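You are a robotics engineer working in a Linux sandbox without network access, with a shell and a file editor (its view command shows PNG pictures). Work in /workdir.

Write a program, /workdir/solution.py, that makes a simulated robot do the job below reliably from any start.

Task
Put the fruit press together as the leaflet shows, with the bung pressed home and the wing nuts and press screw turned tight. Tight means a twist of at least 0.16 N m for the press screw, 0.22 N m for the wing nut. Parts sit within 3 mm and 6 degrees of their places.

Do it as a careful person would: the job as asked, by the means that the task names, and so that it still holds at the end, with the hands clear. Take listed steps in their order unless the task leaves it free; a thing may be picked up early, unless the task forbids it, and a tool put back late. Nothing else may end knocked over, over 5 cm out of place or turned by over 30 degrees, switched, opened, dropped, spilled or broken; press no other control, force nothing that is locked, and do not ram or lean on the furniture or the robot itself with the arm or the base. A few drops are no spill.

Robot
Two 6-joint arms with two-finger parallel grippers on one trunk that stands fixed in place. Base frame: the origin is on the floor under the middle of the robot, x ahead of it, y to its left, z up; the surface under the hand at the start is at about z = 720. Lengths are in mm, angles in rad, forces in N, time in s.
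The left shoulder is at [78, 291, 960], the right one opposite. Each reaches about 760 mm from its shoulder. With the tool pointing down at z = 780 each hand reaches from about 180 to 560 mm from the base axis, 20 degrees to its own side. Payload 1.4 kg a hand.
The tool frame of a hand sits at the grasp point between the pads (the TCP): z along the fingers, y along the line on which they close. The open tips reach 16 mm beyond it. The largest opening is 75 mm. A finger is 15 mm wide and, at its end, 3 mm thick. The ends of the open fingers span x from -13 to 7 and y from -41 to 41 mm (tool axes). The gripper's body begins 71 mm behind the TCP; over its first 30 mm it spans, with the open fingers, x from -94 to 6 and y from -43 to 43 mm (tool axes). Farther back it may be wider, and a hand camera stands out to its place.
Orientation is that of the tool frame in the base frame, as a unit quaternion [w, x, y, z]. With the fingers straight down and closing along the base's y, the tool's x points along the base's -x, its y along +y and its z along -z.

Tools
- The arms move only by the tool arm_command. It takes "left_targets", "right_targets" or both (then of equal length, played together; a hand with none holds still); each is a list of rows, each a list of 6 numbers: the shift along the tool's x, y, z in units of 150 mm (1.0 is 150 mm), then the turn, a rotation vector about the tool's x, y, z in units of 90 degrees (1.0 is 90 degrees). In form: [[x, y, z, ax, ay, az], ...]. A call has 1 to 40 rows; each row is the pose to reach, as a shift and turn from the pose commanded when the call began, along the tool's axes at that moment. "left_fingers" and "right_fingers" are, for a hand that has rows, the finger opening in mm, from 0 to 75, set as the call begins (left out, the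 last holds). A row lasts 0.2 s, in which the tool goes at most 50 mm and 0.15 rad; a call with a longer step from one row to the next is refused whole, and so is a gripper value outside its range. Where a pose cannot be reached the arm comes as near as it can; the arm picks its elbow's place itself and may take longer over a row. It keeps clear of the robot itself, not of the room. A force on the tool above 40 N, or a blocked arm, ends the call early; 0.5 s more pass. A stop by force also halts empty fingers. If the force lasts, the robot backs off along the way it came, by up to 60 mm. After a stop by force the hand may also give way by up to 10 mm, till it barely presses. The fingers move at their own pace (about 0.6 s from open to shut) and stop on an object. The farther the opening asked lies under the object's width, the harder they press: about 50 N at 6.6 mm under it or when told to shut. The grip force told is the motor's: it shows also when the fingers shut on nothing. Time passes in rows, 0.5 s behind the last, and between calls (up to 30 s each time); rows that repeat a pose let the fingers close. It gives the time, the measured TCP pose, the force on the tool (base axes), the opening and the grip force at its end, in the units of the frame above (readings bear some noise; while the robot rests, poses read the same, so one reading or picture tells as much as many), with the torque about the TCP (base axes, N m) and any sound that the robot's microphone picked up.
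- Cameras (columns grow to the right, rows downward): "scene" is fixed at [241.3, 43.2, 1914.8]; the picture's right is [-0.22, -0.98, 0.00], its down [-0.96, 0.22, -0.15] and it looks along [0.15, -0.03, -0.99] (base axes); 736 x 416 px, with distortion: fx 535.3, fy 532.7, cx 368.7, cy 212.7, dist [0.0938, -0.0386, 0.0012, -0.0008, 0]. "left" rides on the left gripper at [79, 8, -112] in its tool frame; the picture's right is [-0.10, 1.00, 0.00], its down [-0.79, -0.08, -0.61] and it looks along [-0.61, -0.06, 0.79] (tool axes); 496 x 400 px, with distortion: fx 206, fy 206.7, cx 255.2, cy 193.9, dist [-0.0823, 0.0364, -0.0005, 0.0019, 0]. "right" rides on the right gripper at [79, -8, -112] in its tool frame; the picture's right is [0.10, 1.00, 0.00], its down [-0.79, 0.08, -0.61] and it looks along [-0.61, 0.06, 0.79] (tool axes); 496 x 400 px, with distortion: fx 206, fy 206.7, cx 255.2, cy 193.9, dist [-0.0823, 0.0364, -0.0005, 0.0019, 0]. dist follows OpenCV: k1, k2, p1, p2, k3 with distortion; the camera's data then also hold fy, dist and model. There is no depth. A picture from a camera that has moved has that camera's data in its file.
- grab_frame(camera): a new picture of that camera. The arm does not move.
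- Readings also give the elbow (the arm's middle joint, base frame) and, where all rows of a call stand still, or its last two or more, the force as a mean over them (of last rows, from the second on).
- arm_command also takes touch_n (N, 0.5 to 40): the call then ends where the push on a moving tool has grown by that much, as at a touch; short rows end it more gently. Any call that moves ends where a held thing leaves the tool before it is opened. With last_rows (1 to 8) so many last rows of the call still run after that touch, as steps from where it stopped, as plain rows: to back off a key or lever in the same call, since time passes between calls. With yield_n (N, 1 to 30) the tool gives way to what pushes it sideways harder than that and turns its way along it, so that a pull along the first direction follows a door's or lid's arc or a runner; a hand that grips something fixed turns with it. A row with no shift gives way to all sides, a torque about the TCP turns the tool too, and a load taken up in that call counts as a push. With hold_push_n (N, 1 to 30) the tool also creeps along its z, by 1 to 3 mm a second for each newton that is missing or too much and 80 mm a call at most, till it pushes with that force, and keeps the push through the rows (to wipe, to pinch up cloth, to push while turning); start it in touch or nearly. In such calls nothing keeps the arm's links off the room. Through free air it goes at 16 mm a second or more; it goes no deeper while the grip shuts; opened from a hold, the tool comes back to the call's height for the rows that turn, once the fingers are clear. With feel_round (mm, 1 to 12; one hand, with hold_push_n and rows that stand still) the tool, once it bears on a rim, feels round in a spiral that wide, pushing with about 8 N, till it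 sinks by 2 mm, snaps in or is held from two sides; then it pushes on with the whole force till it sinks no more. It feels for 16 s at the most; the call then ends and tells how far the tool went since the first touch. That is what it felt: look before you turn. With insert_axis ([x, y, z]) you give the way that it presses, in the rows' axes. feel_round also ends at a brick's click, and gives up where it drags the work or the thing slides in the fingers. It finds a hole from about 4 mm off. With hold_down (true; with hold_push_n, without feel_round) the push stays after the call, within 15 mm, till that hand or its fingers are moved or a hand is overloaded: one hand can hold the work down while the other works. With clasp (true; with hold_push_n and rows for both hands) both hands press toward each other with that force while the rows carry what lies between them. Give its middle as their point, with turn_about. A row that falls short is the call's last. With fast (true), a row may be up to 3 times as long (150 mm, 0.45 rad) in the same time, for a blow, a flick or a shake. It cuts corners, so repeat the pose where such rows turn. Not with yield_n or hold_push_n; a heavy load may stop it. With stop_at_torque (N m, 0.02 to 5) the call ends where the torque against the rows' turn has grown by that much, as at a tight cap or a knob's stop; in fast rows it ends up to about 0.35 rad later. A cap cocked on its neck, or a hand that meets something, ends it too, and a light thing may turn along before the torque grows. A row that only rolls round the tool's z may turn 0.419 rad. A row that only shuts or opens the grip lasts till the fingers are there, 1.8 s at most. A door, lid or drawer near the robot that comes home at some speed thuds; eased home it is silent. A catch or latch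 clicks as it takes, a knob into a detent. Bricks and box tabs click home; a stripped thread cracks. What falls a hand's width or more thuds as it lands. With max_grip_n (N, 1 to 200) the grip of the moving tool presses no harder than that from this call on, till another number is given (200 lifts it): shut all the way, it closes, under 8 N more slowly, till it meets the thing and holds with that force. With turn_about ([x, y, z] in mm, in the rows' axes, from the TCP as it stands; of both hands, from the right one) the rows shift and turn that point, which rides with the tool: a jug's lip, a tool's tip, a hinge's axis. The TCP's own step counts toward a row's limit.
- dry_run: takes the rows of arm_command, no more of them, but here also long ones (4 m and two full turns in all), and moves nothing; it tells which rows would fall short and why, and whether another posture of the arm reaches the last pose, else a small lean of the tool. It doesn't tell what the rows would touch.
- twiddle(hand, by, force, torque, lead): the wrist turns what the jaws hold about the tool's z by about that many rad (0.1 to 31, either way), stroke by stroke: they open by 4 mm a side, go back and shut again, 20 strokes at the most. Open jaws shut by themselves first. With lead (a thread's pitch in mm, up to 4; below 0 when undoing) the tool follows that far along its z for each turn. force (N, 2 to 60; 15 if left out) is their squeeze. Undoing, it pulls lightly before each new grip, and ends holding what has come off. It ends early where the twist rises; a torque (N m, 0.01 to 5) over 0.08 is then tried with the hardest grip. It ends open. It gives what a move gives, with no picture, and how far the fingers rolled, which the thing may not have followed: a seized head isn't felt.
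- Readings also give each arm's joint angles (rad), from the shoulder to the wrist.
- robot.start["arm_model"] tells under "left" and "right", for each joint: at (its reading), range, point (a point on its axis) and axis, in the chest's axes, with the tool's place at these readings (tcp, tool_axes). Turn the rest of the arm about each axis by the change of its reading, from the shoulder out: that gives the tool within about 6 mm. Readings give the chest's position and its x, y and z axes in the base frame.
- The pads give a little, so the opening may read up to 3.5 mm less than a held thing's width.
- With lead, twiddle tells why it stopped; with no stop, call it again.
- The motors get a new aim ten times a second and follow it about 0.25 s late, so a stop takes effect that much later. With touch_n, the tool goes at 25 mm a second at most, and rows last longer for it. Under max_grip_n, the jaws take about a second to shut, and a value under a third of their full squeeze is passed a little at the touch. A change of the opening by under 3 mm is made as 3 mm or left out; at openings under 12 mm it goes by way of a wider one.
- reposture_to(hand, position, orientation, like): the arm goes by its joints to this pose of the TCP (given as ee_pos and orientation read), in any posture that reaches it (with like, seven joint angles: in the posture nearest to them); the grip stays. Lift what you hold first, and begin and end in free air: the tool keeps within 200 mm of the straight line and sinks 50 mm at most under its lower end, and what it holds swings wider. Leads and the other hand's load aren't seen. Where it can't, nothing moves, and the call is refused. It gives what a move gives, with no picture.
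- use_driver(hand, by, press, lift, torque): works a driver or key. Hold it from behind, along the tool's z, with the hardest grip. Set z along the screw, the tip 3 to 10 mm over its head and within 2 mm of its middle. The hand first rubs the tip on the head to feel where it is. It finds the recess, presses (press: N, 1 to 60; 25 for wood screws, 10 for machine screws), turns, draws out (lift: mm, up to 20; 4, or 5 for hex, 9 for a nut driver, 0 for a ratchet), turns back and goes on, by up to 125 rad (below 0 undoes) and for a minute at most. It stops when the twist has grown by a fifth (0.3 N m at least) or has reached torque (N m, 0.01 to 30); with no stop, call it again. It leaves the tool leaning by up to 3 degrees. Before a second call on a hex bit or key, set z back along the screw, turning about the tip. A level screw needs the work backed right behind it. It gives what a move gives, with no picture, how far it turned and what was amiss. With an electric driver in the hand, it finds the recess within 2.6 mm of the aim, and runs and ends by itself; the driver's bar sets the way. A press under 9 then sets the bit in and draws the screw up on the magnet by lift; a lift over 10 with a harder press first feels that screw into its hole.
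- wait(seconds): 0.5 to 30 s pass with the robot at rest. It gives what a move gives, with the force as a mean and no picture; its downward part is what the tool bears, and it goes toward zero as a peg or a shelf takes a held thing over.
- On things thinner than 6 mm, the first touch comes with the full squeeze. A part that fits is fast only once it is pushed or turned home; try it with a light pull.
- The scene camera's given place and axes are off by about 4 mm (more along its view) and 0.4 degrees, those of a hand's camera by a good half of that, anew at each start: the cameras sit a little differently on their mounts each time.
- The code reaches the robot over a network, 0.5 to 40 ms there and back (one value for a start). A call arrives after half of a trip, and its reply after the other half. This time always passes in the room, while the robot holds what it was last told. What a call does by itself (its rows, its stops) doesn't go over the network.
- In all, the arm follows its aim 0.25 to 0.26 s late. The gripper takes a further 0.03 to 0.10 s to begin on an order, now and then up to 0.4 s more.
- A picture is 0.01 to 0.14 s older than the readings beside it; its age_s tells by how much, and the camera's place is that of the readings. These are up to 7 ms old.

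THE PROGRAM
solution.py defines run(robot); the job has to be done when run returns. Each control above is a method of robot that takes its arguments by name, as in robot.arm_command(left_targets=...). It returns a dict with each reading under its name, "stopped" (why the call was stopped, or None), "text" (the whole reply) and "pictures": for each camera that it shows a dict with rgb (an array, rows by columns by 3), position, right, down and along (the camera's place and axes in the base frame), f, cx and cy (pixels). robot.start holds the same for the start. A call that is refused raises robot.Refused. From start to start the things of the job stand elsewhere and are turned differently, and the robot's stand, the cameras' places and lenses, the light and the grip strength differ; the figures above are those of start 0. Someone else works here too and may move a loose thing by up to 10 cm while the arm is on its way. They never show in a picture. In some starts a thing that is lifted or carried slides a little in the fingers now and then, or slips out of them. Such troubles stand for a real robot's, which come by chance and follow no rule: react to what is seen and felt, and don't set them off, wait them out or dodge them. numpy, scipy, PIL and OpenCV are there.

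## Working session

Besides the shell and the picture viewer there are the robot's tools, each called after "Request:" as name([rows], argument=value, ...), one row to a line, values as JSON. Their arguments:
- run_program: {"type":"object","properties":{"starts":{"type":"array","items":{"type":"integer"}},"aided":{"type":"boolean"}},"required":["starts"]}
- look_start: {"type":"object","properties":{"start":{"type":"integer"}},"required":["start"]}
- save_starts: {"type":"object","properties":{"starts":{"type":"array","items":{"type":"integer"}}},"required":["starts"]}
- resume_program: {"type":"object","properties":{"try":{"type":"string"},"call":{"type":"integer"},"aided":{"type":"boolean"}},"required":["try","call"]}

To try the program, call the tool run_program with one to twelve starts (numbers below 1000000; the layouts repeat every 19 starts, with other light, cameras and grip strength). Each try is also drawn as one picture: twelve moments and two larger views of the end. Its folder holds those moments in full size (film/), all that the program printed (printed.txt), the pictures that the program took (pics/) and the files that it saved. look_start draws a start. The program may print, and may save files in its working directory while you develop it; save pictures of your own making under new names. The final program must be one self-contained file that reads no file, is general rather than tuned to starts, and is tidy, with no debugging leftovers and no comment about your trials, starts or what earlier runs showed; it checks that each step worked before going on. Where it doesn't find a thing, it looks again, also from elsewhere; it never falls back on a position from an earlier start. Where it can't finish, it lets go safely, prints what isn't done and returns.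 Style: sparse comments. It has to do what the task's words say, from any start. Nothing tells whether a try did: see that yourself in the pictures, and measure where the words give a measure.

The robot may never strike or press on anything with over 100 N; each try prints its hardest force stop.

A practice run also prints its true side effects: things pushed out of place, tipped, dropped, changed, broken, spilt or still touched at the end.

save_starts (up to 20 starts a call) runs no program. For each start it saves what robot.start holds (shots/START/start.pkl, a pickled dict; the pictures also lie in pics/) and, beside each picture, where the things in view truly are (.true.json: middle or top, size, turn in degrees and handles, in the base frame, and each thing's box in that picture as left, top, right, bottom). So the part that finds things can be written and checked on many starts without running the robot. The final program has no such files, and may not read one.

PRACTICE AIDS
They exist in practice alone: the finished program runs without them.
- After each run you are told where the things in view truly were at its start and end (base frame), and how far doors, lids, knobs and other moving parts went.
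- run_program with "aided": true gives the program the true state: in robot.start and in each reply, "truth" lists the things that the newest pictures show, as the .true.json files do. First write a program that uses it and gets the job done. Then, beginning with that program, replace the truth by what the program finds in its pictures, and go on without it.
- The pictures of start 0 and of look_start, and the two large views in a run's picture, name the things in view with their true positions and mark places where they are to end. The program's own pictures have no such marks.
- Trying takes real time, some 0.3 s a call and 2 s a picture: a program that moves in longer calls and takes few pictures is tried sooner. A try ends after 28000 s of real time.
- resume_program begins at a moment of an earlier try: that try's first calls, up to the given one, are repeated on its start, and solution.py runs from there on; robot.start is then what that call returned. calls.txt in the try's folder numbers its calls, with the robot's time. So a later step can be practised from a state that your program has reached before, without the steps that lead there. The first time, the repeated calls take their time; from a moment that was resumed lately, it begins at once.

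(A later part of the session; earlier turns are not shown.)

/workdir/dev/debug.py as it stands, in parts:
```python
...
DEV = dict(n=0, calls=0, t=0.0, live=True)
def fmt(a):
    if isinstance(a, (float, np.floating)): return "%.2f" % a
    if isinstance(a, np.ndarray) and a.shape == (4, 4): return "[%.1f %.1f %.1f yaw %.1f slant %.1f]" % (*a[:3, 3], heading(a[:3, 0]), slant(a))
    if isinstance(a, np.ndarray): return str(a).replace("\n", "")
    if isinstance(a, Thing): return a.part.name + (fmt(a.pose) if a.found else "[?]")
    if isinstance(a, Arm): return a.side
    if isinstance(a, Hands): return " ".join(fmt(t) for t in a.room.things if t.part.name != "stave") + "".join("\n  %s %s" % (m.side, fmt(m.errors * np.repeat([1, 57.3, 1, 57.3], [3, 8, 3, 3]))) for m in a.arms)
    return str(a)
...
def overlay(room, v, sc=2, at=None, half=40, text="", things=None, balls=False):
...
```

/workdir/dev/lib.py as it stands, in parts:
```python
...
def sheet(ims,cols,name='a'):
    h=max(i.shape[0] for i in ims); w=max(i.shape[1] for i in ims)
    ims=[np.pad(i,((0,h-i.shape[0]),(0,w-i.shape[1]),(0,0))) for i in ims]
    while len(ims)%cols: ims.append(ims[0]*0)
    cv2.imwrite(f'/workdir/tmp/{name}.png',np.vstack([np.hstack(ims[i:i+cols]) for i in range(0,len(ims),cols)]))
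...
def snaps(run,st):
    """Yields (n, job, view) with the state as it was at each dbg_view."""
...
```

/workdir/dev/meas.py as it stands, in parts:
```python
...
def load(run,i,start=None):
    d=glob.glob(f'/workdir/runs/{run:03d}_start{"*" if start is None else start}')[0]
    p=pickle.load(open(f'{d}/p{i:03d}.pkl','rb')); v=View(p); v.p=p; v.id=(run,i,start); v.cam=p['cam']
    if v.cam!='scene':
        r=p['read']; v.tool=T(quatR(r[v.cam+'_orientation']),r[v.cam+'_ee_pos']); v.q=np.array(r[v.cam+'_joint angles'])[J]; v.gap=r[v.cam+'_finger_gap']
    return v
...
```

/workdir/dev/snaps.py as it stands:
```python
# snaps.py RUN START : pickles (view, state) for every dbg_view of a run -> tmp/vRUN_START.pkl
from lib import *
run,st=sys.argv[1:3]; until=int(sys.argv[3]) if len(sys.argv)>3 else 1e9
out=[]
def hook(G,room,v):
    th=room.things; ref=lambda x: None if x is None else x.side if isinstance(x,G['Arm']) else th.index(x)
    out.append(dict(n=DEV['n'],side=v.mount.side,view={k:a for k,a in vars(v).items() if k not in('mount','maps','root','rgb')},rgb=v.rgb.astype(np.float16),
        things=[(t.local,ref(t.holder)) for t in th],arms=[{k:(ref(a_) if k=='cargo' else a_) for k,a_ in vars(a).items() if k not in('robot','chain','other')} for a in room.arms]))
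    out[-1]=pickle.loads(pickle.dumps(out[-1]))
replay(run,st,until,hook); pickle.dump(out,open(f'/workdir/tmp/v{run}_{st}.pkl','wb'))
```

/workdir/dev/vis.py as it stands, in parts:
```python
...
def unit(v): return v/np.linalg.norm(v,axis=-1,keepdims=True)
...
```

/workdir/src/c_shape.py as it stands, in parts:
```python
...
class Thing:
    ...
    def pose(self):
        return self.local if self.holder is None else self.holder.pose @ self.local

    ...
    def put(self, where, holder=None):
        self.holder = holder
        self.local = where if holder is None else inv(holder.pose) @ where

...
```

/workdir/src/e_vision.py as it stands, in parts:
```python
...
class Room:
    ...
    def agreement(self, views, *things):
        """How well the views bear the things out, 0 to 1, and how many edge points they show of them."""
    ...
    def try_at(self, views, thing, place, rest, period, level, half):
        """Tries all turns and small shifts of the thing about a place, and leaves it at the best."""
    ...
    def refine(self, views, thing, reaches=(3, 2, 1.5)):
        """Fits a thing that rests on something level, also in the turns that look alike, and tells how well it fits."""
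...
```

View /workdir/tmp/a.png

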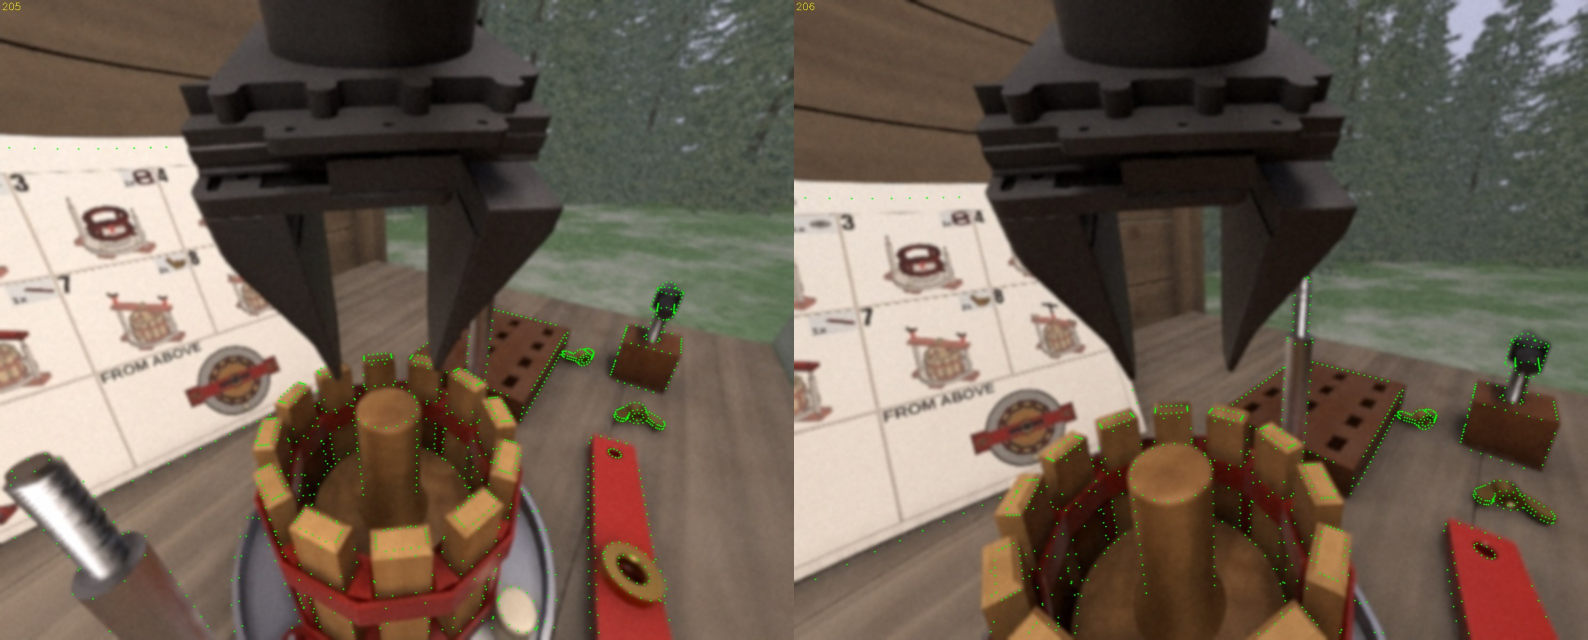

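```bash
cd /workdir && python3 - <<'E'
import glob,re,json
for d in sorted(glob.glob('runs/0[3-5]*_start*')):
    try: L=open(d+'/log.txt').read().split('\n')
    except: continue
    last=''
    for i,l in enumerate(L):
        if ' plan ' in l: last=l.split(' plan ')[1][:14]
        if 'STOPPED' in l and 'force on the tool' not in l and 'stopped' in l: print(d[5:],l[:150],'|',last)
E
python3 - <<'E'
import json
for t in json.load(open('/workdir/shots/31/pics/000_scene.true.json'))['things']:
    if 'nut' in str(t): print(t)
E
```

```text
037_start15 502/78 749 STOPPED stopped in row 6 (right hand): the held thing left the tool; the commanded pose is now the measured one [] | press screw 2.
039_start15 656/88 943 STOPPED stopped in row 2 (left hand): the held thing left the tool; the commanded pose is now the measured one [] | 
041_start1 83/21 169 STOPPED stopped in row 6 (left hand): the held thing left the tool; the commanded pose is now the measured one [] | strainer disc 
042_start6 94/22 176 STOPPED stopped in row 7 (left hand): the held thing left the tool; the commanded pose is now the measured one [] | strainer disc 
043_start1 230/51 408 STOPPED stopped in row 13 (left hand): the held thing left the tool; the commanded pose is now the measured one [] | wing nut 3.75 
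043_start6 744/124 1187 STOPPED stopped in row 3 (right hand): the held thing left the tool; the commanded pose is now the measured one [] | wing nut 2.21 
044_start11 393/83 659 STOPPED stopped in row 13 (right hand): the held thing left the tool; the commanded pose is now the measured one [] | stave 3.22 car
044_start3 660/133 1121 STOPPED stopped in row 5 (left hand): the held thing left the tool; the commanded pose is now the measured one [] | wing nut 3.92 
044_start3 686/136 1165 STOPPED stopped in row 10 (right hand): the held thing left the tool; the commanded pose is now the measured one [] | wing nut 4.69 
045_start0 164/36 285 STOPPED stopped in row 11 (left hand): the held thing left the tool; the commanded pose is now the measured one [] | wing nut 6.65 
045_start0 234/53 418 STOPPED stopped in row 5 (left hand): the held thing left the tool; the commanded pose is now the measured one [] | wing nut 4.46 
045_start12 116/27 220 STOPPED stopped in row 11 (right hand): the arm was blocked (forearm on something outside); the commanded pose is now the measured one ['ro | bung 3.56 carr
046_start12 676/142 1101 STOPPED stopped in row 3 (right hand): the held thing left the tool; the commanded pose is now the measured one [] | wing nut 4.51 
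046_start14 596/126 955 STOPPED stopped in row 12 (right hand): the held thing left the tool; the commanded pose is now the measured one [] | wing nut 4.16 
046_start18 34/14 92 STOPPED stopped in row 16 (right hand): the arm was blocked; the commanded pose is now the measured one [] | 
046_start8 580/121 1013 STOPPED stopped in row 4 (right hand): the held thing left the tool; the commanded pose is now the measured one [] | wing nut 4.86 
046_start8 637/131 1119 STOPPED stopped in row 1 (left hand): the held thing left the tool; the commanded pose is now the measured one [] | wing nut 4.05 
048_start0 587/118 947 STOPPED stopped in row 10 (left hand): the held thing left the tool; the commanded pose is now the measured one [] | wing nut 6.47 
048_start0 1263/223 2096 STOPPED stopped in row 6 (right hand): the held thing left the tool; the commanded pose is now the measured one [] | press screw 2.
048_start1 86/20 170 STOPPED stopped in row 9 (left hand): the held thing left the tool; the commanded pose is now the measured one [] | strainer disc 
048_start6 258/59 448 STOPPED stopped in row 16 (right hand): the held thing left the tool; the commanded pose is now the measured one [] | stave 3.20 car
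049_start1 607/136 1000 STOPPED stopped in row 12 (left hand): the held thing left the tool; the commanded pose is now the measured one [] | wing nut 2.00 
050_start1 814/194 1341 STOPPED stopped in row 5 (left hand): the held thing left the tool; the commanded pose is now the measured one [] | wing nut 3.35 
050_start1 1019/252 1665 STOPPED stopped in row 6 (left hand): the held thing left the tool; the commanded pose is now the measured one [] | wing nut 2.15 
051_start2 960/219 1595 STOPPED stopped in row 9 (left hand): the held thing left the tool; the commanded pose is now the measured one [] | wing nut 2.01 
051_start2 1074/249 1767 STOPPED stopped in row 1 (left hand): the arm was blocked (forearm on something outside); the commanded pose is now the measured one [] | wing nut 5.06 
052_start15 725/144 1287 STOPPED stopped in row 6 (right hand): the held thing left the tool; the commanded pose is now the measured one [] | wing nut 3.67 
052_start16 130/30 228 STOPPED stopped in row 8 (left hand): the held thing left the tool; the commanded pose is now the measured one [] | basket cage 2.
053_start0 610/126 984 STOPPED stopped in row 5 (left hand): the held thing left the tool; the commanded pose is now the measured one [] | wing nut 3.02 
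053_start0 688/142 1114 STOPPED stopped in row 10 (right hand): the held thing left the tool; the commanded pose is now the measured one [] | wing nut 3.40 
055_start20 128/26 237 STOPPED stopped in row 8 (left hand): the held thing left the tool; the commanded pose is now the measured one [] | strainer disc 
055_start20 145/30 260 STOPPED stopped in row 9 (left hand): the held thing left the tool; the commanded pose is now the measured one [] | strainer disc 
055_start27 590/122 1048 STOPPED stopped in row 4 (right hand): the held thing left the tool; the commanded pose is now the measured one [] | wing nut 5.03 
055_start27 1120/197 1967 STOPPED stopped in row 9 (left hand): the held thing left the tool; the commanded pose is now the measured one [] | press screw 2.
056_start28 600/124 1002 STOPPED stopped in row 4 (left hand): the held thing left the tool; the commanded pose is now the measured one [] | wing nut 3.14 
056_start29 106/24 199 STOPPED stopped in row 8 (left hand): the held thing left the tool; the commanded pose is now the measured one [] | basket cage 2.
056_start30 875/161 1507 STOPPED stopped in row 11 (left hand): the held thing left the tool; the commanded pose is now the measured one [] | wing nut 2.19 
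058_start33 303/52 616 STOPPED stopped in row 4 (left hand): the held thing left the tool; the commanded pose is now the measured one [] | bung 2.87 carr
058_start35 659/141 1114 STOPPED stopped in row 20 (left hand): the held thing left the tool; the commanded pose is now the measured one [] | wing nut 4.94 
```

```bash
cd /workdir && python3 - <<'E'
import glob,re
for d in sorted(glob.glob('runs/05*_start*')):
    try: L=open(d+'/log.txt').read().split('\n')
    except: continue
    last='';w=0;prev=''
    for i,l in enumerate(L):
        if ' plan ' in l: last=l.split(' plan ')[1][:14]; w=0
        if ' wiggle ' in l: w+=1
        if ' wiggle ' in l or ' lower ' in l: prev=l
        if ('PLACED' in l or 'FAILED' in l) and w>=8: print(d[5:],last,prev[:70],'|',l[:110]); w=0
E
echo; for d in runs/05[568]_start*; do echo "$d: $(grep FAILED $d/log.txt | cut -d' ' -f4- | sort | uniq -c | tr -s ' ' | tr '\n' ';')"; done
```

```text
052_start10 basket cage 2. 108/26 217   wiggle [ -0.92  -1.67 -25.81] [ 2.4 -1.2 -0.2] | 108/26 217 FAILED the basket cage doesn't go in
052_start10 basket cage 2. 122/28 259   wiggle [ -1.02  -1.71 -24.69] [ 1.5 -0.6 -0.8] | 122/28 259 FAILED the basket cage doesn't go in
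052_start10 basket cage 3. 136/30 301   wiggle [ -1.26  -1.8  -24.39] [ 1.8 -2.1 -0.5] | 136/30 301 FAILED the basket cage doesn't go in
052_start10 basket cage 4. 150/32 342   wiggle [ -0.41  -1.15 -23.31] [ 1.7 -1.3  0. ] | 150/32 342 FAILED the basket cage doesn't go in
052_start10 basket cage 4. 165/34 385   wiggle [ -0.87  -2.36 -23.97] [ 2.4 -2.6  0. ] | 165/34 385 FAILED the basket cage doesn't go in
052_start10 basket cage 5. 183/36 432   wiggle [ -0.36  -0.54 -23.18] [ 1.1 -2.   0.6] | 183/36 432 FAILED the basket cage doesn't go in
052_start10 basket cage 6. 197/38 474   wiggle [ -0.32  -0.96 -24.  ] [ 1.5 -2.9 -0.2] | 197/38 474 FAILED the basket cage doesn't go in
052_start10 basket cage 6. 212/40 517   wiggle [ -0.04  -0.91 -22.9 ] [ 1.8 -3.7  0.3] | 212/40 517 FAILED the basket cage doesn't go in
052_start10 basket cage 7. 228/42 561   wiggle [  0.    -0.6  -22.57] [ 0.5 -2.5 -3.1] | 228/42 561 FAILED the basket cage doesn't go in
052_start10 basket cage 8. 246/44 607   wiggle [  0.02  -1.45 -23.87] [ 1.7 -1.2 -0.4] | 246/44 607 FAILED the basket cage doesn't go in
052_start10 basket cage 9. 263/46 653   wiggle [  0.32  -0.35 -23.8 ] [ 1.4 -0.4  0.6] | 263/46 653 FAILED the basket cage doesn't go in
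052_start10 basket cage 9. 277/48 694   wiggle [ -0.3    0.24 -24.3 ] [ 1.8 -2.5  0.1] | 277/48 694 FAILED the basket cage doesn't go in
052_start11 stave 2.96 car 393/81 701   wiggle [-3.38 -0.57 -6.85] [ 0.7 -1.6  2.6] | 393/81 701 FAILED the stave doesn't go in
052_start11 stave 3.11 car 412/83 749   wiggle [-2.29  0.71 -7.1 ] [ 0.3 -1.5  2.5] | 412/83 749 FAILED the stave doesn't go in
052_start11 stave 3.81 car 431/85 798   wiggle [-2.45 -0.41 -6.79] [ 1.  -2.   4.1] | 431/85 798 FAILED the stave doesn't go in
052_start11 stave 4.51 car 451/87 847   wiggle [-2.67  0.09 -7.22] [ 2.3 -2.6  2.9] | 451/87 847 FAILED the stave doesn't go in
052_start11 stave 5.21 car 468/89 893   wiggle [-2.22  0.11 -6.81] [ 1.4 -1.3  3. ] | 468/89 893 FAILED the stave doesn't go in
052_start11 stave 6.01 car 486/91 940   wiggle [ -3.33  -2.01 -16.25] [ 0.9 -1.1  1.8] | 486/91 940 FAILED the stave doesn't go in
052_start11 stave 6.61 car 508/93 992   wiggle [-2.57 -0.68 -6.66] [-0.7 -1.7  3.7] | 508/93 992 FAILED the stave doesn't go in
052_start11 stave 7.31 car 530/95 1044   wiggle [-1.24 -0.5  -5.67] [ 1.6 -1.1  1.4] | 530/95 1044 FAILED the stave doesn't go in
052_start11 stave 8.01 car 551/97 1095   wiggle [-2.32 -0.16 -6.36] [ 0.4 -1.4  3.7] | 551/97 1095 FAILED the stave doesn't go in
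052_start11 stave 8.71 car 570/99 1144   wiggle [-2.04 -0.8  -5.8 ] [ 0.6 -1.3  2.3] | 570/99 1144 FAILED the stave doesn't go in
052_start11 stave 9.41 car 589/101 1192   wiggle [-1.9  -1.39 -5.2 ] [ 0.3 -1.8  3.1] | 589/101 1192 FAILED the stave doesn't go in
052_start11 stave 10.11 ca 608/103 1241   wiggle [-1.05 -1.2  -4.79] [ 0.6 -1.8  5.4] | 608/103 1241 FAILED the stave doesn't go in
052_start11 stave 10.81 ca 630/105 1293   wiggle [-1.15 -0.86 -5.37] [ 0.8 -1.9  3.8] | 630/105 1293 FAILED the stave doesn't go in
052_start11 stave 11.51 ca 648/107 1341   wiggle [-2.38 -0.23 -7.01] [ 0.8 -2.2  4.5] | 648/107 1341 FAILED the stave doesn't go in
052_start15 basket cage 2. 128/28 249   wiggle [  1.41  -0.74 -22.61] [ 2.4 -1.2 -0.6] | 128/28 249 FAILED the basket cage doesn't go in
052_start15 basket cage 2. 143/30 291   wiggle [ -0.68  -2.24 -23.11] [ 2.4 -1.4  0.2] | 143/30 291 FAILED the basket cage doesn't go in
052_start15 basket cage 3. 159/32 335   wiggle [ -0.33  -1.18 -22.71] [ 1.9 -2.3  0.3] | 159/32 335 FAILED the basket cage doesn't go in
052_start15 stave 3.27 car 388/76 745   wiggle [  0.3   -4.18 -26.49] [-3.6 -4.2  1.5] | 388/76 745 FAILED the stave doesn't go in
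052_start15 stave 4.22 car 405/78 789   wiggle [  0.49  -0.88 -62.47] [-3.9 -4.5  1.5] | 405/78 789 FAILED the stave doesn't go in
052_start15 stave 5.31 car 423/80 834   wiggle [  0.61  -0.98 -64.92] [-2.1 -3.3  2.2] | 423/80 834 FAILED the stave doesn't go in
052_start7 cross beam 4.5 615/130 1032   wiggle [  0.64   0.24 -34.17] [ 1.7 -1.7 -1.4] | 615/130 1032 FAILED the cross beam doesn't go in
053_start13 stave 3.11 car 342/70 618   wiggle [ 1.03 -2.94 -8.56] [-2.4 -3.8  2.7] | 346/71 622 PLACED stave[442.0 124.3 745.8 yaw -15.2 slant 0.5] [-0.03 -0.02 -0.43 -0.46 -0.28 -0.05] 0.52 24
053_start18 stave 2.78 car 259/52 462   wiggle [ -0.11   5.08 -49.63] [ 0.8 -1.7  1.7] | 263/53 466 PLACED stave[441.2 -55.5 745.9 yaw -164.8 slant 0.3] [ 0.12 -0.05  0.08  0.29 -0.05  0.34] 0.42 27
053_start18 stave 3.90 car 291/57 530   wiggle [  0.79  -2.07 -58.36] [-3.  -3.9  1.3] | 291/57 530 FAILED the stave doesn't go in
053_start5 stave 3.15 car 378/73 622   wiggle [  0.53   1.67 -11.37] [ 0.3 -1.   3.8] | 382/74 626 PLACED stave[439.9 24.1 746.7 yaw -14.9 slant 0.5] [ 0.05  0.01  0.03 -0.43  0.24 -0.05] 0.38 21
055_start25 stave 3.64 car 323/69 585   wiggle [ -1.39   0.52 -63.47] [ 0.1 -1.4  4.4] | 323/69 585 FAILED the stave doesn't go in
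055_start25 stave 3.41 car 340/71 629   wiggle [ -0.4   -0.02 -62.98] [-1.5 -2.1  1.6] | 340/71 629 FAILED the stave doesn't go in
055_start25 stave 4.21 car 358/73 674   wiggle [ -0.75  -1.   -62.16] [ 0.2 -1.8  3.6] | 358/73 674 FAILED the stave doesn't go in
055_start25 stave 4.91 car 375/75 718   wiggle [ -0.88   0.64 -63.18] [ 0.3 -0.4  3.4] | 375/75 718 FAILED the stave doesn't go in
055_start27 basket cage 2. 144/31 300   wiggle [-0.33 -0.82 -6.22] [ 0.8 -1.7 -0.9] | 148/32 304 PLACED basket cage[495.4 110.2 745.8 yaw 90.0 slant 0.2] [-0.05 -0.47 -0.45 -0.19  0.12  0.02] 0.62
056_start23 press ram 2.00 572/124 964   wiggle [  1.37  -2.36 -48.58] [ 2.6 -1.   1.8] | 576/125 967 PLACED press ram[494.9 11.6 766.2 yaw 0.1 slant 0.7] [ 0.32  0.34 -0.19  0.05  0.7   0.  ] 0.30 57
056_start26 press ram 2.00 512/107 862   wiggle [ -0.43  -0.35 -46.69] [ 2.1 -1.3  0.4] | 516/108 865 PLACED press ram[492.0 63.0 764.2 yaw 0.1 slant 1.0] [-0.4   0.36 -1.87  0.96  0.28 -0.  ] 0.55 56
056_start30 stave 3.15 car 293/57 551   wiggle [  0.08  -2.91 -59.91] [2.2 3.7 3.6] | 293/57 551 FAILED the stave doesn't go in 
058_start38 basket cage 2. 139/27 272   lower -2 [-5.99  5.15 -6.41] [-1.6 -1.9  2.8] | 143/28 275 PLACED basket cage[495.5 110.8 746.3 yaw 89.9 slant 0.2] [ 0.2   0.23 -0.21  0.06 -0.24 -0.03] 0.19

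runs/055_start20:  2 the arm was stopped; 1 the stave went astray;
runs/055_start21:  1 the bung is not where it was; 1 the strainer disc is not where it was;
runs/055_start22: 
runs/055_start24:  1 the wing nut is not seated;
runs/055_start25:  4 the stave doesn't go in; 1 the stave is not where it was; 1 the stave was missed;
runs/055_start27:  2 the arm was stopped;
runs/056_start19:  15 the arm was stopped ;
runs/056_start23:  1 the bung lies otherwise ; 1 the stave is not seated ; 1 the strainer disc is not where it was ;
runs/056_start26:  1 the strainer disc is not where it was ;
runs/056_start28:  3 the arm was stopped ; 1 the basket cage is not where it was ; 1 the basket cage lies otherwise ; 2 the wing nut lies otherwise ;
runs/056_start29:  1 the arm was stopped ;
runs/056_start30:  1 the arm was stopped ; 1 the stave doesn't go in ;
runs/058_start31:  3 the wing nut is not where it was ; 8 the wing nut lies otherwise ; 2 the wing nut was missed ;
runs/058_start32:  1 the wing nut is not where it was ;
runs/058_start33:  1 the arm was stopped ; 2 the bung doesn't go in ; 1 the bung doesn't snap home ; 1 the bung is not seated ; 2 the bung is not where it was ; 1 the bung lies otherwise ; 1 the bung was not found ;
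runs/058_start34:  1 the arm was stopped ;
runs/058_start35:  1 the arm was stopped ; 1 the bung doesn't go in ; 1 the strainer disc is not where it was ;
runs/058_start38:  1 the basket cage is not seated ; 1 the basket cage is not where it was ; 13 the basket cage was not found ;
```

```bash
cd /workdir && grep -h 'STOPPED' runs/05[568]_start{20,21,22,23,24,25,26,27,28,29,30,31,32,33,34,35,38}/log.txt 2>/dev/null | cut -c1-230; cat dev/ed.py; cat src/a_geometry.py | sed -n 1,146p; ls -la tmp/v58_31.pkl
```

```text
128/26 237 STOPPED stopped in row 8 (left hand): the held thing left the tool; the commanded pose is now the measured one []
145/30 260 STOPPED stopped in row 9 (left hand): the held thing left the tool; the commanded pose is now the measured one []
590/122 1048 STOPPED stopped in row 4 (right hand): the held thing left the tool; the commanded pose is now the measured one []
1120/197 1967 STOPPED stopped in row 9 (left hand): the held thing left the tool; the commanded pose is now the measured one []
600/124 1002 STOPPED stopped in row 4 (left hand): the held thing left the tool; the commanded pose is now the measured one []
610/124 1020 STOPPED None ["row 4 (row 4: the arm would meet the robot's body; short by 7.0 mm and 0.0 rad)"]
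635/128 1062 STOPPED None ["row 4 (row 4: the arm would meet the robot's body; short by 4.0 mm and 0.0 rad)"]
106/24 199 STOPPED stopped in row 8 (left hand): the held thing left the tool; the commanded pose is now the measured one []
875/161 1507 STOPPED stopped in row 11 (left hand): the held thing left the tool; the commanded pose is now the measured one []
303/52 616 STOPPED stopped in row 4 (left hand): the held thing left the tool; the commanded pose is now the measured one []
639/129 1068 STOPPED stopped in row 3 (right hand): the force on the tool passed its limit at 40 N (the readings are from after the stop); the commanded pose is now the measured one []
659/141 1114 STOPPED stopped in row 20 (left hand): the held thing left the tool; the commanded pose is now the measured one []
def sub(f,a,b,n=1):
    s=open('/workdir/src/'+f).read(); assert s.count(a)>=1,(f,a); open('/workdir/src/'+f,'w').write(s.replace(a,b,n))
def swap(f,start,end,new):
    s=open('/workdir/src/'+f).read(); a=s.index(start); b=s.index(end,a+1) if end else len(s); open('/workdir/src/'+f,'w').write(s[:a]+new+s[b:])
"""Assembles the fruit press: bung, strainer, cage, staves, ram, beam, wing nuts, press screw."""
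import contextlib
import functools
import itertools

import cv2
import numpy as np
from scipy.spatial import ConvexHull
from scipy.spatial.transform import Rotation

TABLE = 720.0
UP = np.array([0.0, 0.0, 1.0])


class Failed(Exception):
    """A step did not work."""


# ---------------------------------------------------------------- geometry

def turn(w):
    return Rotation.from_rotvec(w).as_matrix()


def angle_axis(R):
    return Rotation.from_matrix(R).as_rotvec()


def rx(deg):
    return turn(np.multiply.outer(np.radians(deg), [1, 0, 0]))


def ry(deg):
    return turn(np.multiply.outer(np.radians(deg), [0, 1, 0]))


def rz(deg):
    return turn(np.multiply.outer(np.radians(deg), [0, 0, 1]))


def pose(R=np.eye(3), p=(0, 0, 0)):
    M = np.zeros(np.broadcast_shapes(np.shape(R)[:-2], np.shape(p)[:-1]) + (4, 4))
    M[..., :3, :3], M[..., :3, 3], M[..., 3, 3] = R, p, 1
    return M


def shift(x=0.0, y=0.0, z=0.0):
    return pose(p=(x, y, z))


def on_table(x, y, yaw=0.0, z=0.0):
    return pose(rz(yaw), (x, y, TABLE + z))


def inv(M):
    return np.linalg.inv(M)


def carry(M, points):
    moved = np.asarray(points, float) @ np.swapaxes(M[..., :3, :3], -1, -2)
    return moved + (M[:3, 3] if M.ndim == 2 else M[..., None, :3, 3])


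def nudge(d):
    return pose(turn(d[..., 3:]), d[..., :3])


def offset(M):
    return np.concatenate([M[..., :3, 3], angle_axis(M[..., :3, :3])], -1)


def between(A, B, t):
    """The pose at the fraction t of the way from A to B."""
    return A @ nudge(np.multiply.outer(t, offset(inv(A) @ B)))


def unit(v):
    return v / np.maximum(np.linalg.norm(v, axis=-1, keepdims=True), 1e-12)


def heading(v):
    return np.degrees(np.arctan2(v[1], v[0]))


def wrap(deg, period=360.0):
    return (deg + period / 2) % period - period / 2


def slant(M):
    return np.degrees(np.arccos(np.clip(M[2, 2], -1, 1)))


def pointing(yaw, tilt):
    """Fingers down, then leaned by tilt towards the heading yaw; they close level."""
    return rz(yaw) @ ry(-tilt) @ np.diag([-1.0, 1.0, -1.0])


def ngon(r, n, start=0.0):
    a = start + np.arange(n) * 2 * np.pi / n
    return r * np.c_[np.cos(a), np.sin(a)]


def rect(w, h, x=0.0, y=0.0):
    return np.array([[-w, -h], [w, -h], [w, h], [-w, h]]) / 2 + [x, y]


def at_height(xy, z):
    return np.c_[xy, np.full(len(xy), float(z))]


def skew(v):
    return np.cross(np.eye(3), np.asarray(v)[..., None, :])


def spaced(n):
    return (np.arange(n) + 0.5) / max(n, 1) * 0.8 + 0.1


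def grid(*axes):
    return np.stack(np.meshgrid(*axes, indexing="ij"), -1).reshape(-1, len(axes))


def span(half, step):
    return np.linspace(-half, half, 2 * int(np.ceil(half / step)) + 1)


def displaced(M, d):
    """M shifted by d[:3] and turned about its origin by d[3:], in base axes."""
    return pose(turn(d[..., 3:]) @ M[:3, :3], M[:3, 3] + d[..., :3])


def displacement(A, B):
    spin = angle_axis(B[..., :3, :3] @ np.swapaxes(A[..., :3, :3], -1, -2))
    return np.concatenate([B[..., :3, 3] - A[..., :3, 3], spin], -1)


def spread(x=0.0, y=0.0, z=0.0, ax=0.0, ay=0.0, az=0.0):
    """How far a pose may be off, in mm and degrees, as the columns of a matrix."""
    sizes = np.r_[x, y, z, np.radians([ax, ay, az])]
    return np.diag(sizes)[:, sizes > 0]


def spread_about(frame, M, **sizes):
    """The spread of the pose M, given along and about the axes of another frame."""
    R, lever = frame[:3, :3], skew(M[:3, 3] - frame[:3, 3])
    return np.block([[R, -lever @ R], [0 * R, R]]) @ spread(**sizes)
-rw-r--r-- 1 agent agent 192205002 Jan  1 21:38 tmp/v58_31.pkl
```

```bash
cd /workdir && python3 - <<'E'
import json,glob
for f in sorted(glob.glob('/workdir/shots/31/pics/*.true.json')+glob.glob('/workdir/shots/12/pics/*.true.json')):
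    T=json.load(open(f))['things']; print(f,[t.get('name') for t in T])
    for t in T:
        if 'nut' in str(t): print(t)
E
grep -h 'nut' runs/0{46,5?}_start12/log.txt | grep 'spot\|FAILED\|plan' | cut -c1-170 | head -60
```

```text
/workdir/shots/12/pics/000_left.true.json ['strainer disc', 'basket cage', 'stave', 'stave', 'stave', 'stave', 'stave', 'stave', 'stave', 'stave', 'stave', 'stave', 'stave', 'stave', 'press ram', 'cross beam']
/workdir/shots/12/pics/000_right.true.json ['strainer disc', 'basket cage', 'stave', 'stave', 'stave', 'stave', 'stave', 'stave', 'stave', 'stave', 'stave', 'stave', 'stave', 'stave', 'press ram', 'cross beam']
/workdir/shots/12/pics/000_scene.true.json ['strainer disc', 'basket cage', 'stave', 'stave', 'stave', 'stave', 'stave', 'stave', 'stave', 'stave', 'stave', 'stave', 'stave', 'stave', 'press ram', 'cross beam']
/workdir/shots/31/pics/000_left.true.json ['strainer disc', 'basket cage', 'stave', 'stave', 'stave', 'stave', 'stave', 'stave', 'stave', 'stave', 'stave', 'stave', 'stave', 'stave', 'press ram', 'cross beam']
/workdir/shots/31/pics/000_right.true.json ['strainer disc', 'basket cage', 'stave', 'stave', 'stave', 'stave', 'stave', 'stave', 'stave', 'stave', 'stave', 'stave', 'stave', 'stave', 'press ram', 'cross beam']
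/workdir/shots/31/pics/000_scene.true.json ['strainer disc', 'basket cage', 'stave', 'stave', 'stave', 'stave', 'stave', 'stave', 'stave', 'stave', 'stave', 'stave', 'stave', 'stave', 'press ram', 'cross beam']
596/126 963 plan wing nut 5.74 carries 2 right tilts (hd -87 tilt -5) (hd -0 tilt -5) width 40.00 to [390.5 -190.0 728.4 yaw -90.0 slant 90.0]
599/127 972   spot wing nut[363.6 -408.9 728.8 yaw -176.2 slant 90.0] 0.73 84 0.83
601/128 975   spot wing nut[363.3 -408.4 728.9 yaw -176.5 slant 90.0] 0.77 85 0.72
617/129 1000 plan wing nut 3.13 carries 1 right tilts (hd -0 tilt 35) (hd 135 tilt -35) width 40.00 to [320.0 -190.0 722.9 yaw 45.0 slant 20.0]
619/130 1003   spot wing nut[390.5 -186.8 728.4 yaw -90.4 slant 90.0] 0.78 84 0.68
619/130 1003 FAILED the wing nut lies otherwise
619/130 1003 plan wing nut 4.08 carries 1 right tilts (hd -0 tilt 40) (hd 121 tilt -31) width 39.60 to [320.0 -190.0 722.9 yaw 45.0 slant 20.0]
621/131 1005   spot wing nut[390.6 -186.7 728.4 yaw -90.3 slant 90.0] 0.80 84 0.71
623/132 1008   spot wing nut[390.8 -186.7 728.3 yaw -88.9 slant 90.0] 0.83 85 0.34
639/133 1035 plan wing nut 4.98 carries 1 right tilts (hd -8 tilt 55) (hd -53 tilt 55) width 40.42 to [405.8 -218.8 728.4 yaw -146.6 slant 90.0]
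641/134 1043   spot wing nut[726.1 -106.2 728.3 yaw -101.6 slant 90.0] 0.00 0 0.00
643/135 1045   spot wing nut[728.6 -105.6 728.6 yaw -99.7 slant 90.0] 0.75 84 0.23
664/140 1080 plan wing nut 4.51 carries 1 right tilts (hd 126 tilt -10) (hd 58 tilt 51) width 39.60 to [320.0 -10.0 724.2 yaw 135.0 slant 30.0]
666/141 1088   spot wing nut[407.5 -217.7 728.2 yaw -145.4 slant 90.1] 0.67 79 0.54
668/142 1090   spot wing nut[407.4 -217.2 728.2 yaw -145.5 slant 90.1] 0.62 82 0.42
687/144 1118 plan wing nut 4.24 carries 1 right tilts (hd 8 tilt 25) (hd 53 tilt 25) width 36.90 to [310.0 -13.2 728.3 yaw 108.0 slant 89.8]
689/145 1125   spot wing nut[437.1 -264.6 728.5 yaw 56.0 slant 89.8] 0.73 31 0.69
691/146 1128   spot wing nut[435.2 -267.2 729.0 yaw 62.7 slant 89.6] 0.70 79 0.78
708/148 1156 plan wing nut 2.03 carries 1 right tilts (hd 83 tilt -0) (hd 37 tilt -0) width 22.03 to [394.0 -201.4 728.3 yaw 35.1 slant 89.9]
710/149 1163   spot wing nut[310.9 -19.5 728.6 yaw 81.7 slant 89.9] 0.81 86 0.58
712/150 1165   spot wing nut[310.7 -19.7 728.6 yaw 81.9 slant 89.9] 0.71 82 0.72
728/152 1192 plan wing nut 7.03 carries 2 right tilts (hd -32 tilt -0) (hd -0 tilt -0) width 40.00 to [389.5 -210.0 728.4 yaw 90.0 slant 90.0]
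730/153 1198   spot wing nut[394.8 -208.8 728.5 yaw 58.1 slant 90.3] 0.72 82 0.75
730/153 1198 FAILED the wing nut is not where it was
733/155 1202 plan wing nut 2.32 carries 1 right tilts (hd 38 tilt 0) (hd 83 tilt 0) width 28.56 to [309.8 -12.4 728.4 yaw 103.1 slant 90.3]
735/156 1209   spot wing nut[394.2 -208.8 728.6 yaw 58.9 slant 90.3] 0.76 85 0.77
737/157 1211   spot wing nut[394.1 -209.8 728.6 yaw 60.1 slant 90.3] 0.77 79 0.83
753/159 1239 plan wing nut 2.03 carries 1 right tilts (hd 105 tilt -0) (hd 105 tilt -0) width 21.79 to [389.8 -212.4 728.4 yaw 103.2 slant 90.1]
755/160 1248   spot wing nut[313.4 -17.7 728.5 yaw 103.8 slant 90.1] 0.81 86 0.57
757/161 1250   spot wing nut[313.3 -18.1 728.6 yaw 104.2 slant 90.1] 0.75 82 0.76
774/163 1277 plan wing nut 4.02 carries 1 right tilts (hd 26 tilt -5) (hd -58 tilt 56) width 39.60 to [400.0 -210.0 724.2 yaw 45.0 slant 30.0]
776/164 1281   spot wing nut[390.5 -215.1 728.5 yaw 114.6 slant 89.5] 0.75 84 0.54
778/165 1283   spot wing nut[391.1 -215.3 728.5 yaw 115.4 slant 89.5] 0.65 82 0.81
840/175 1384 plan wing nut 2.30 carries 1 right tilts (hd -45 tilt 45) (hd 75 tilt 45) width 40.00 to [493.5 113.2 897.0 yaw 165.0 slant 0.0]
843/176 1392   spot wing nut[397.3 -206.6 720.0 yaw 41.6 slant 0.0] 0.70 79 0.31
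845/177 1394   spot wing nut[397.4 -206.6 719.9 yaw 40.3 slant 0.0] 0.71 86 0.22
1106/205 1795 plan wing nut 2.20 carries 1 right tilts (hd -50 tilt 40) (hd 90 tilt 40) width 40.00 to [493.5 -86.8 897.0 yaw -180.0 slant 0.0]
1108/206 1800   spot wing nut[319.2 -182.8 720.1 yaw 40.2 slant 0.0] 0.68 86 0.36
1110/207 1802   spot wing nut[319.7 -183.2 720.0 yaw 39.1 slant 0.0] 0.70 86 0.26grep: runs/05?_start12/log.txt: No such file or directory
```

```bash
cd /workdir/dev && cat > t86.py <<'E'
from lib import *
DEV['quiet']=True
ims=[]
for n,h,v in snaps(58,31):
    if n not in (140,150,152,154,156,158,165): continue
    room=h.room; nut=max(h.nuts,key=lambda t:t.pose[0,3] if t.found else 0)
    if not nut.found: continue
    print(n,'was',fmt(nut),room.agreement([v],nut),'eye',v.eye)
    ray=unit(nut.middle-v.eye); res=[]; m0=nut.middle
    for d in (-30,-20,-10,0,10,20,30):
        best=(0,)
        for rest,period,_ in nut.part.rests[1:]:
            c=m0+d*ray; level=c[2]-9
            room.try_at([v],nut,c[:2],rest,period,level,8)
            m=room.refine([v],nut)
            best=max(best,(m,nut.pose),key=lambda a:a[0])
        print('   ',d,'%.2f'%best[0],fmt(best[1])); res.append(best)
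    nut.put(max(res,key=lambda a:a[0])[1]); ims.append(overlay(room,v,5,nut.middle,40,n,[nut]))
sheet(ims,4)
E
python3 t86.py
```

```text
140 was wing nut[719.0 -108.6 733.5 yaw 144.3 slant 125.0] (np.float64(0.35935181726864907), 58) eye [ 582.38 -107.05  774.09]
    -30 0.28 [702.8 -104.8 741.2 yaw 77.1 slant 125.0]
    -20 0.65 [727.1 -109.7 733.1 yaw -102.7 slant 90.0]
    -10 0.39 [711.9 -108.6 735.1 yaw 91.9 slant 125.0]
    0 0.23 [719.3 -90.4 726.7 yaw 46.8 slant 90.0]
    10 0.26 [730.2 -89.0 723.7 yaw 47.6 slant 90.0]
    20 0.25 [739.7 -87.2 720.6 yaw 45.7 slant 90.0]
    30 0.26 [751.2 -85.8 717.5 yaw 47.2 slant 90.0]
150 was wing nut[720.3 -95.5 728.6 yaw -91.8 slant 89.9] (np.float64(0.37176029244023456), 85) eye [ 569.01 -119.8   779.18]
    -30 0.29 [689.8 -89.4 738.0 yaw -36.8 slant 90.0]
    -20 0.26 [683.4 -100.3 739.6 yaw 76.4 slant 124.9]
    -10 0.27 [699.8 -96.3 731.4 yaw 98.5 slant 89.9]
    0 0.41 [697.6 -97.7 733.1 yaw 110.1 slant 124.9]
    10 0.27 [706.9 -96.4 729.8 yaw 146.1 slant 125.0]
    20 0.34 [715.7 -95.5 726.5 yaw 138.7 slant 125.0]
    30 0.32 [727.9 -94.2 723.1 yaw 140.3 slant 125.0]
152 was wing nut[718.0 -95.6 728.5 yaw -90.6 slant 90.1] (np.float64(0.3284963581261972), 79) eye [ 609.28 -191.96  898.02]
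    -30 0.40 [703.2 -107.6 751.1 yaw -87.0 slant 90.0]
    -20 0.61 [709.5 -103.8 743.3 yaw -90.6 slant 90.3]
    -10 0.60 [713.8 -100.2 735.6 yaw -90.4 slant 90.0]
    0 0.74 [718.3 -95.2 727.9 yaw -90.5 slant 90.1]
    10 0.63 [722.9 -89.8 720.1 yaw -86.8 slant 90.0]
    20 0.45 [728.0 -86.9 712.3 yaw -92.0 slant 90.6]
    30 0.39 [731.1 -80.3 704.5 yaw -85.5 slant 90.0]
154 was wing nut[721.2 -95.3 728.8 yaw -91.0 slant 90.1] (np.float64(0.4097676882706082), 85) eye [ 565.13 -121.7   777.1 ]
    -30 0.35 [691.0 -91.0 737.6 yaw -40.9 slant 90.0]
    -20 0.32 [699.9 -88.3 734.5 yaw -37.1 slant 90.0]
    -10 0.33 [702.9 -96.4 731.0 yaw 93.1 slant 90.0]
    0 0.40 [698.4 -97.7 733.4 yaw 110.0 slant 124.9]
    10 0.43 [706.2 -95.7 730.2 yaw 111.3 slant 125.0]
    20 0.31 [717.5 -94.8 727.1 yaw 138.0 slant 125.0]
    30 0.30 [728.2 -94.0 724.0 yaw 139.6 slant 125.0]
156 was wing nut[702.7 -89.1 728.4 yaw 157.5 slant 90.0] (np.float64(0.3254099108025976), 72) eye [ 568.76 -128.06  779.96]
    -30 0.35 [688.5 -93.0 737.8 yaw -134.0 slant 90.0]
    -20 0.39 [699.3 -94.3 734.4 yaw -165.5 slant 89.9]
    -10 0.69 [694.1 -95.7 731.2 yaw -165.1 slant 90.0]
    0 0.37 [703.5 -88.4 727.8 yaw 155.5 slant 90.0]
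    10 0.50 [723.4 -88.0 724.5 yaw -165.5 slant 90.0]
    20 0.47 [730.4 -86.2 721.1 yaw -165.5 slant 89.9]
    30 0.54 [732.4 -85.7 717.8 yaw -165.6 slant 89.8]
158 was wing nut[715.6 -90.7 728.4 yaw -136.2 slant 90.0] (np.float64(0.3713357327883912), 78) eye [ 565.45 -102.9   774.76]
    -30 0.41 [689.2 -91.2 737.0 yaw -133.5 slant 90.0]
    -20 0.36 [688.4 -91.8 733.7 yaw -135.7 slant 90.0]
    -10 0.37 [708.8 -90.6 730.9 yaw -134.3 slant 90.0]
    0 0.52 [705.4 -96.1 727.8 yaw -175.4 slant 90.0]
    10 0.52 [714.1 -95.8 724.8 yaw -178.4 slant 90.1]
    20 0.47 [736.5 -90.0 721.7 yaw -137.0 slant 90.0]
    30 0.44 [735.5 -89.8 718.6 yaw -136.8 slant 90.0]
165 was wing nut[694.2 -95.8 728.4 yaw -167.0 slant 90.2] (np.float64(0.40987189953437486), 77) eye [ 561.63 -125.15  778.37]
    -30 0.44 [682.3 -92.6 738.0 yaw -124.5 slant 90.0]
    -20 0.52 [680.0 -98.9 734.4 yaw -167.8 slant 90.1]
    -10 0.44 [687.8 -97.1 731.2 yaw -167.1 slant 90.0]
    0 0.48 [696.0 -95.3 727.7 yaw -167.2 slant 90.2]
    10 0.26 [701.3 -93.9 724.4 yaw -164.3 slant 90.0]
    20 0.49 [724.6 -89.0 720.8 yaw -167.2 slant 90.1]
    30 0.40 [724.0 -81.0 722.3 yaw 98.8 slant 125.3]
```

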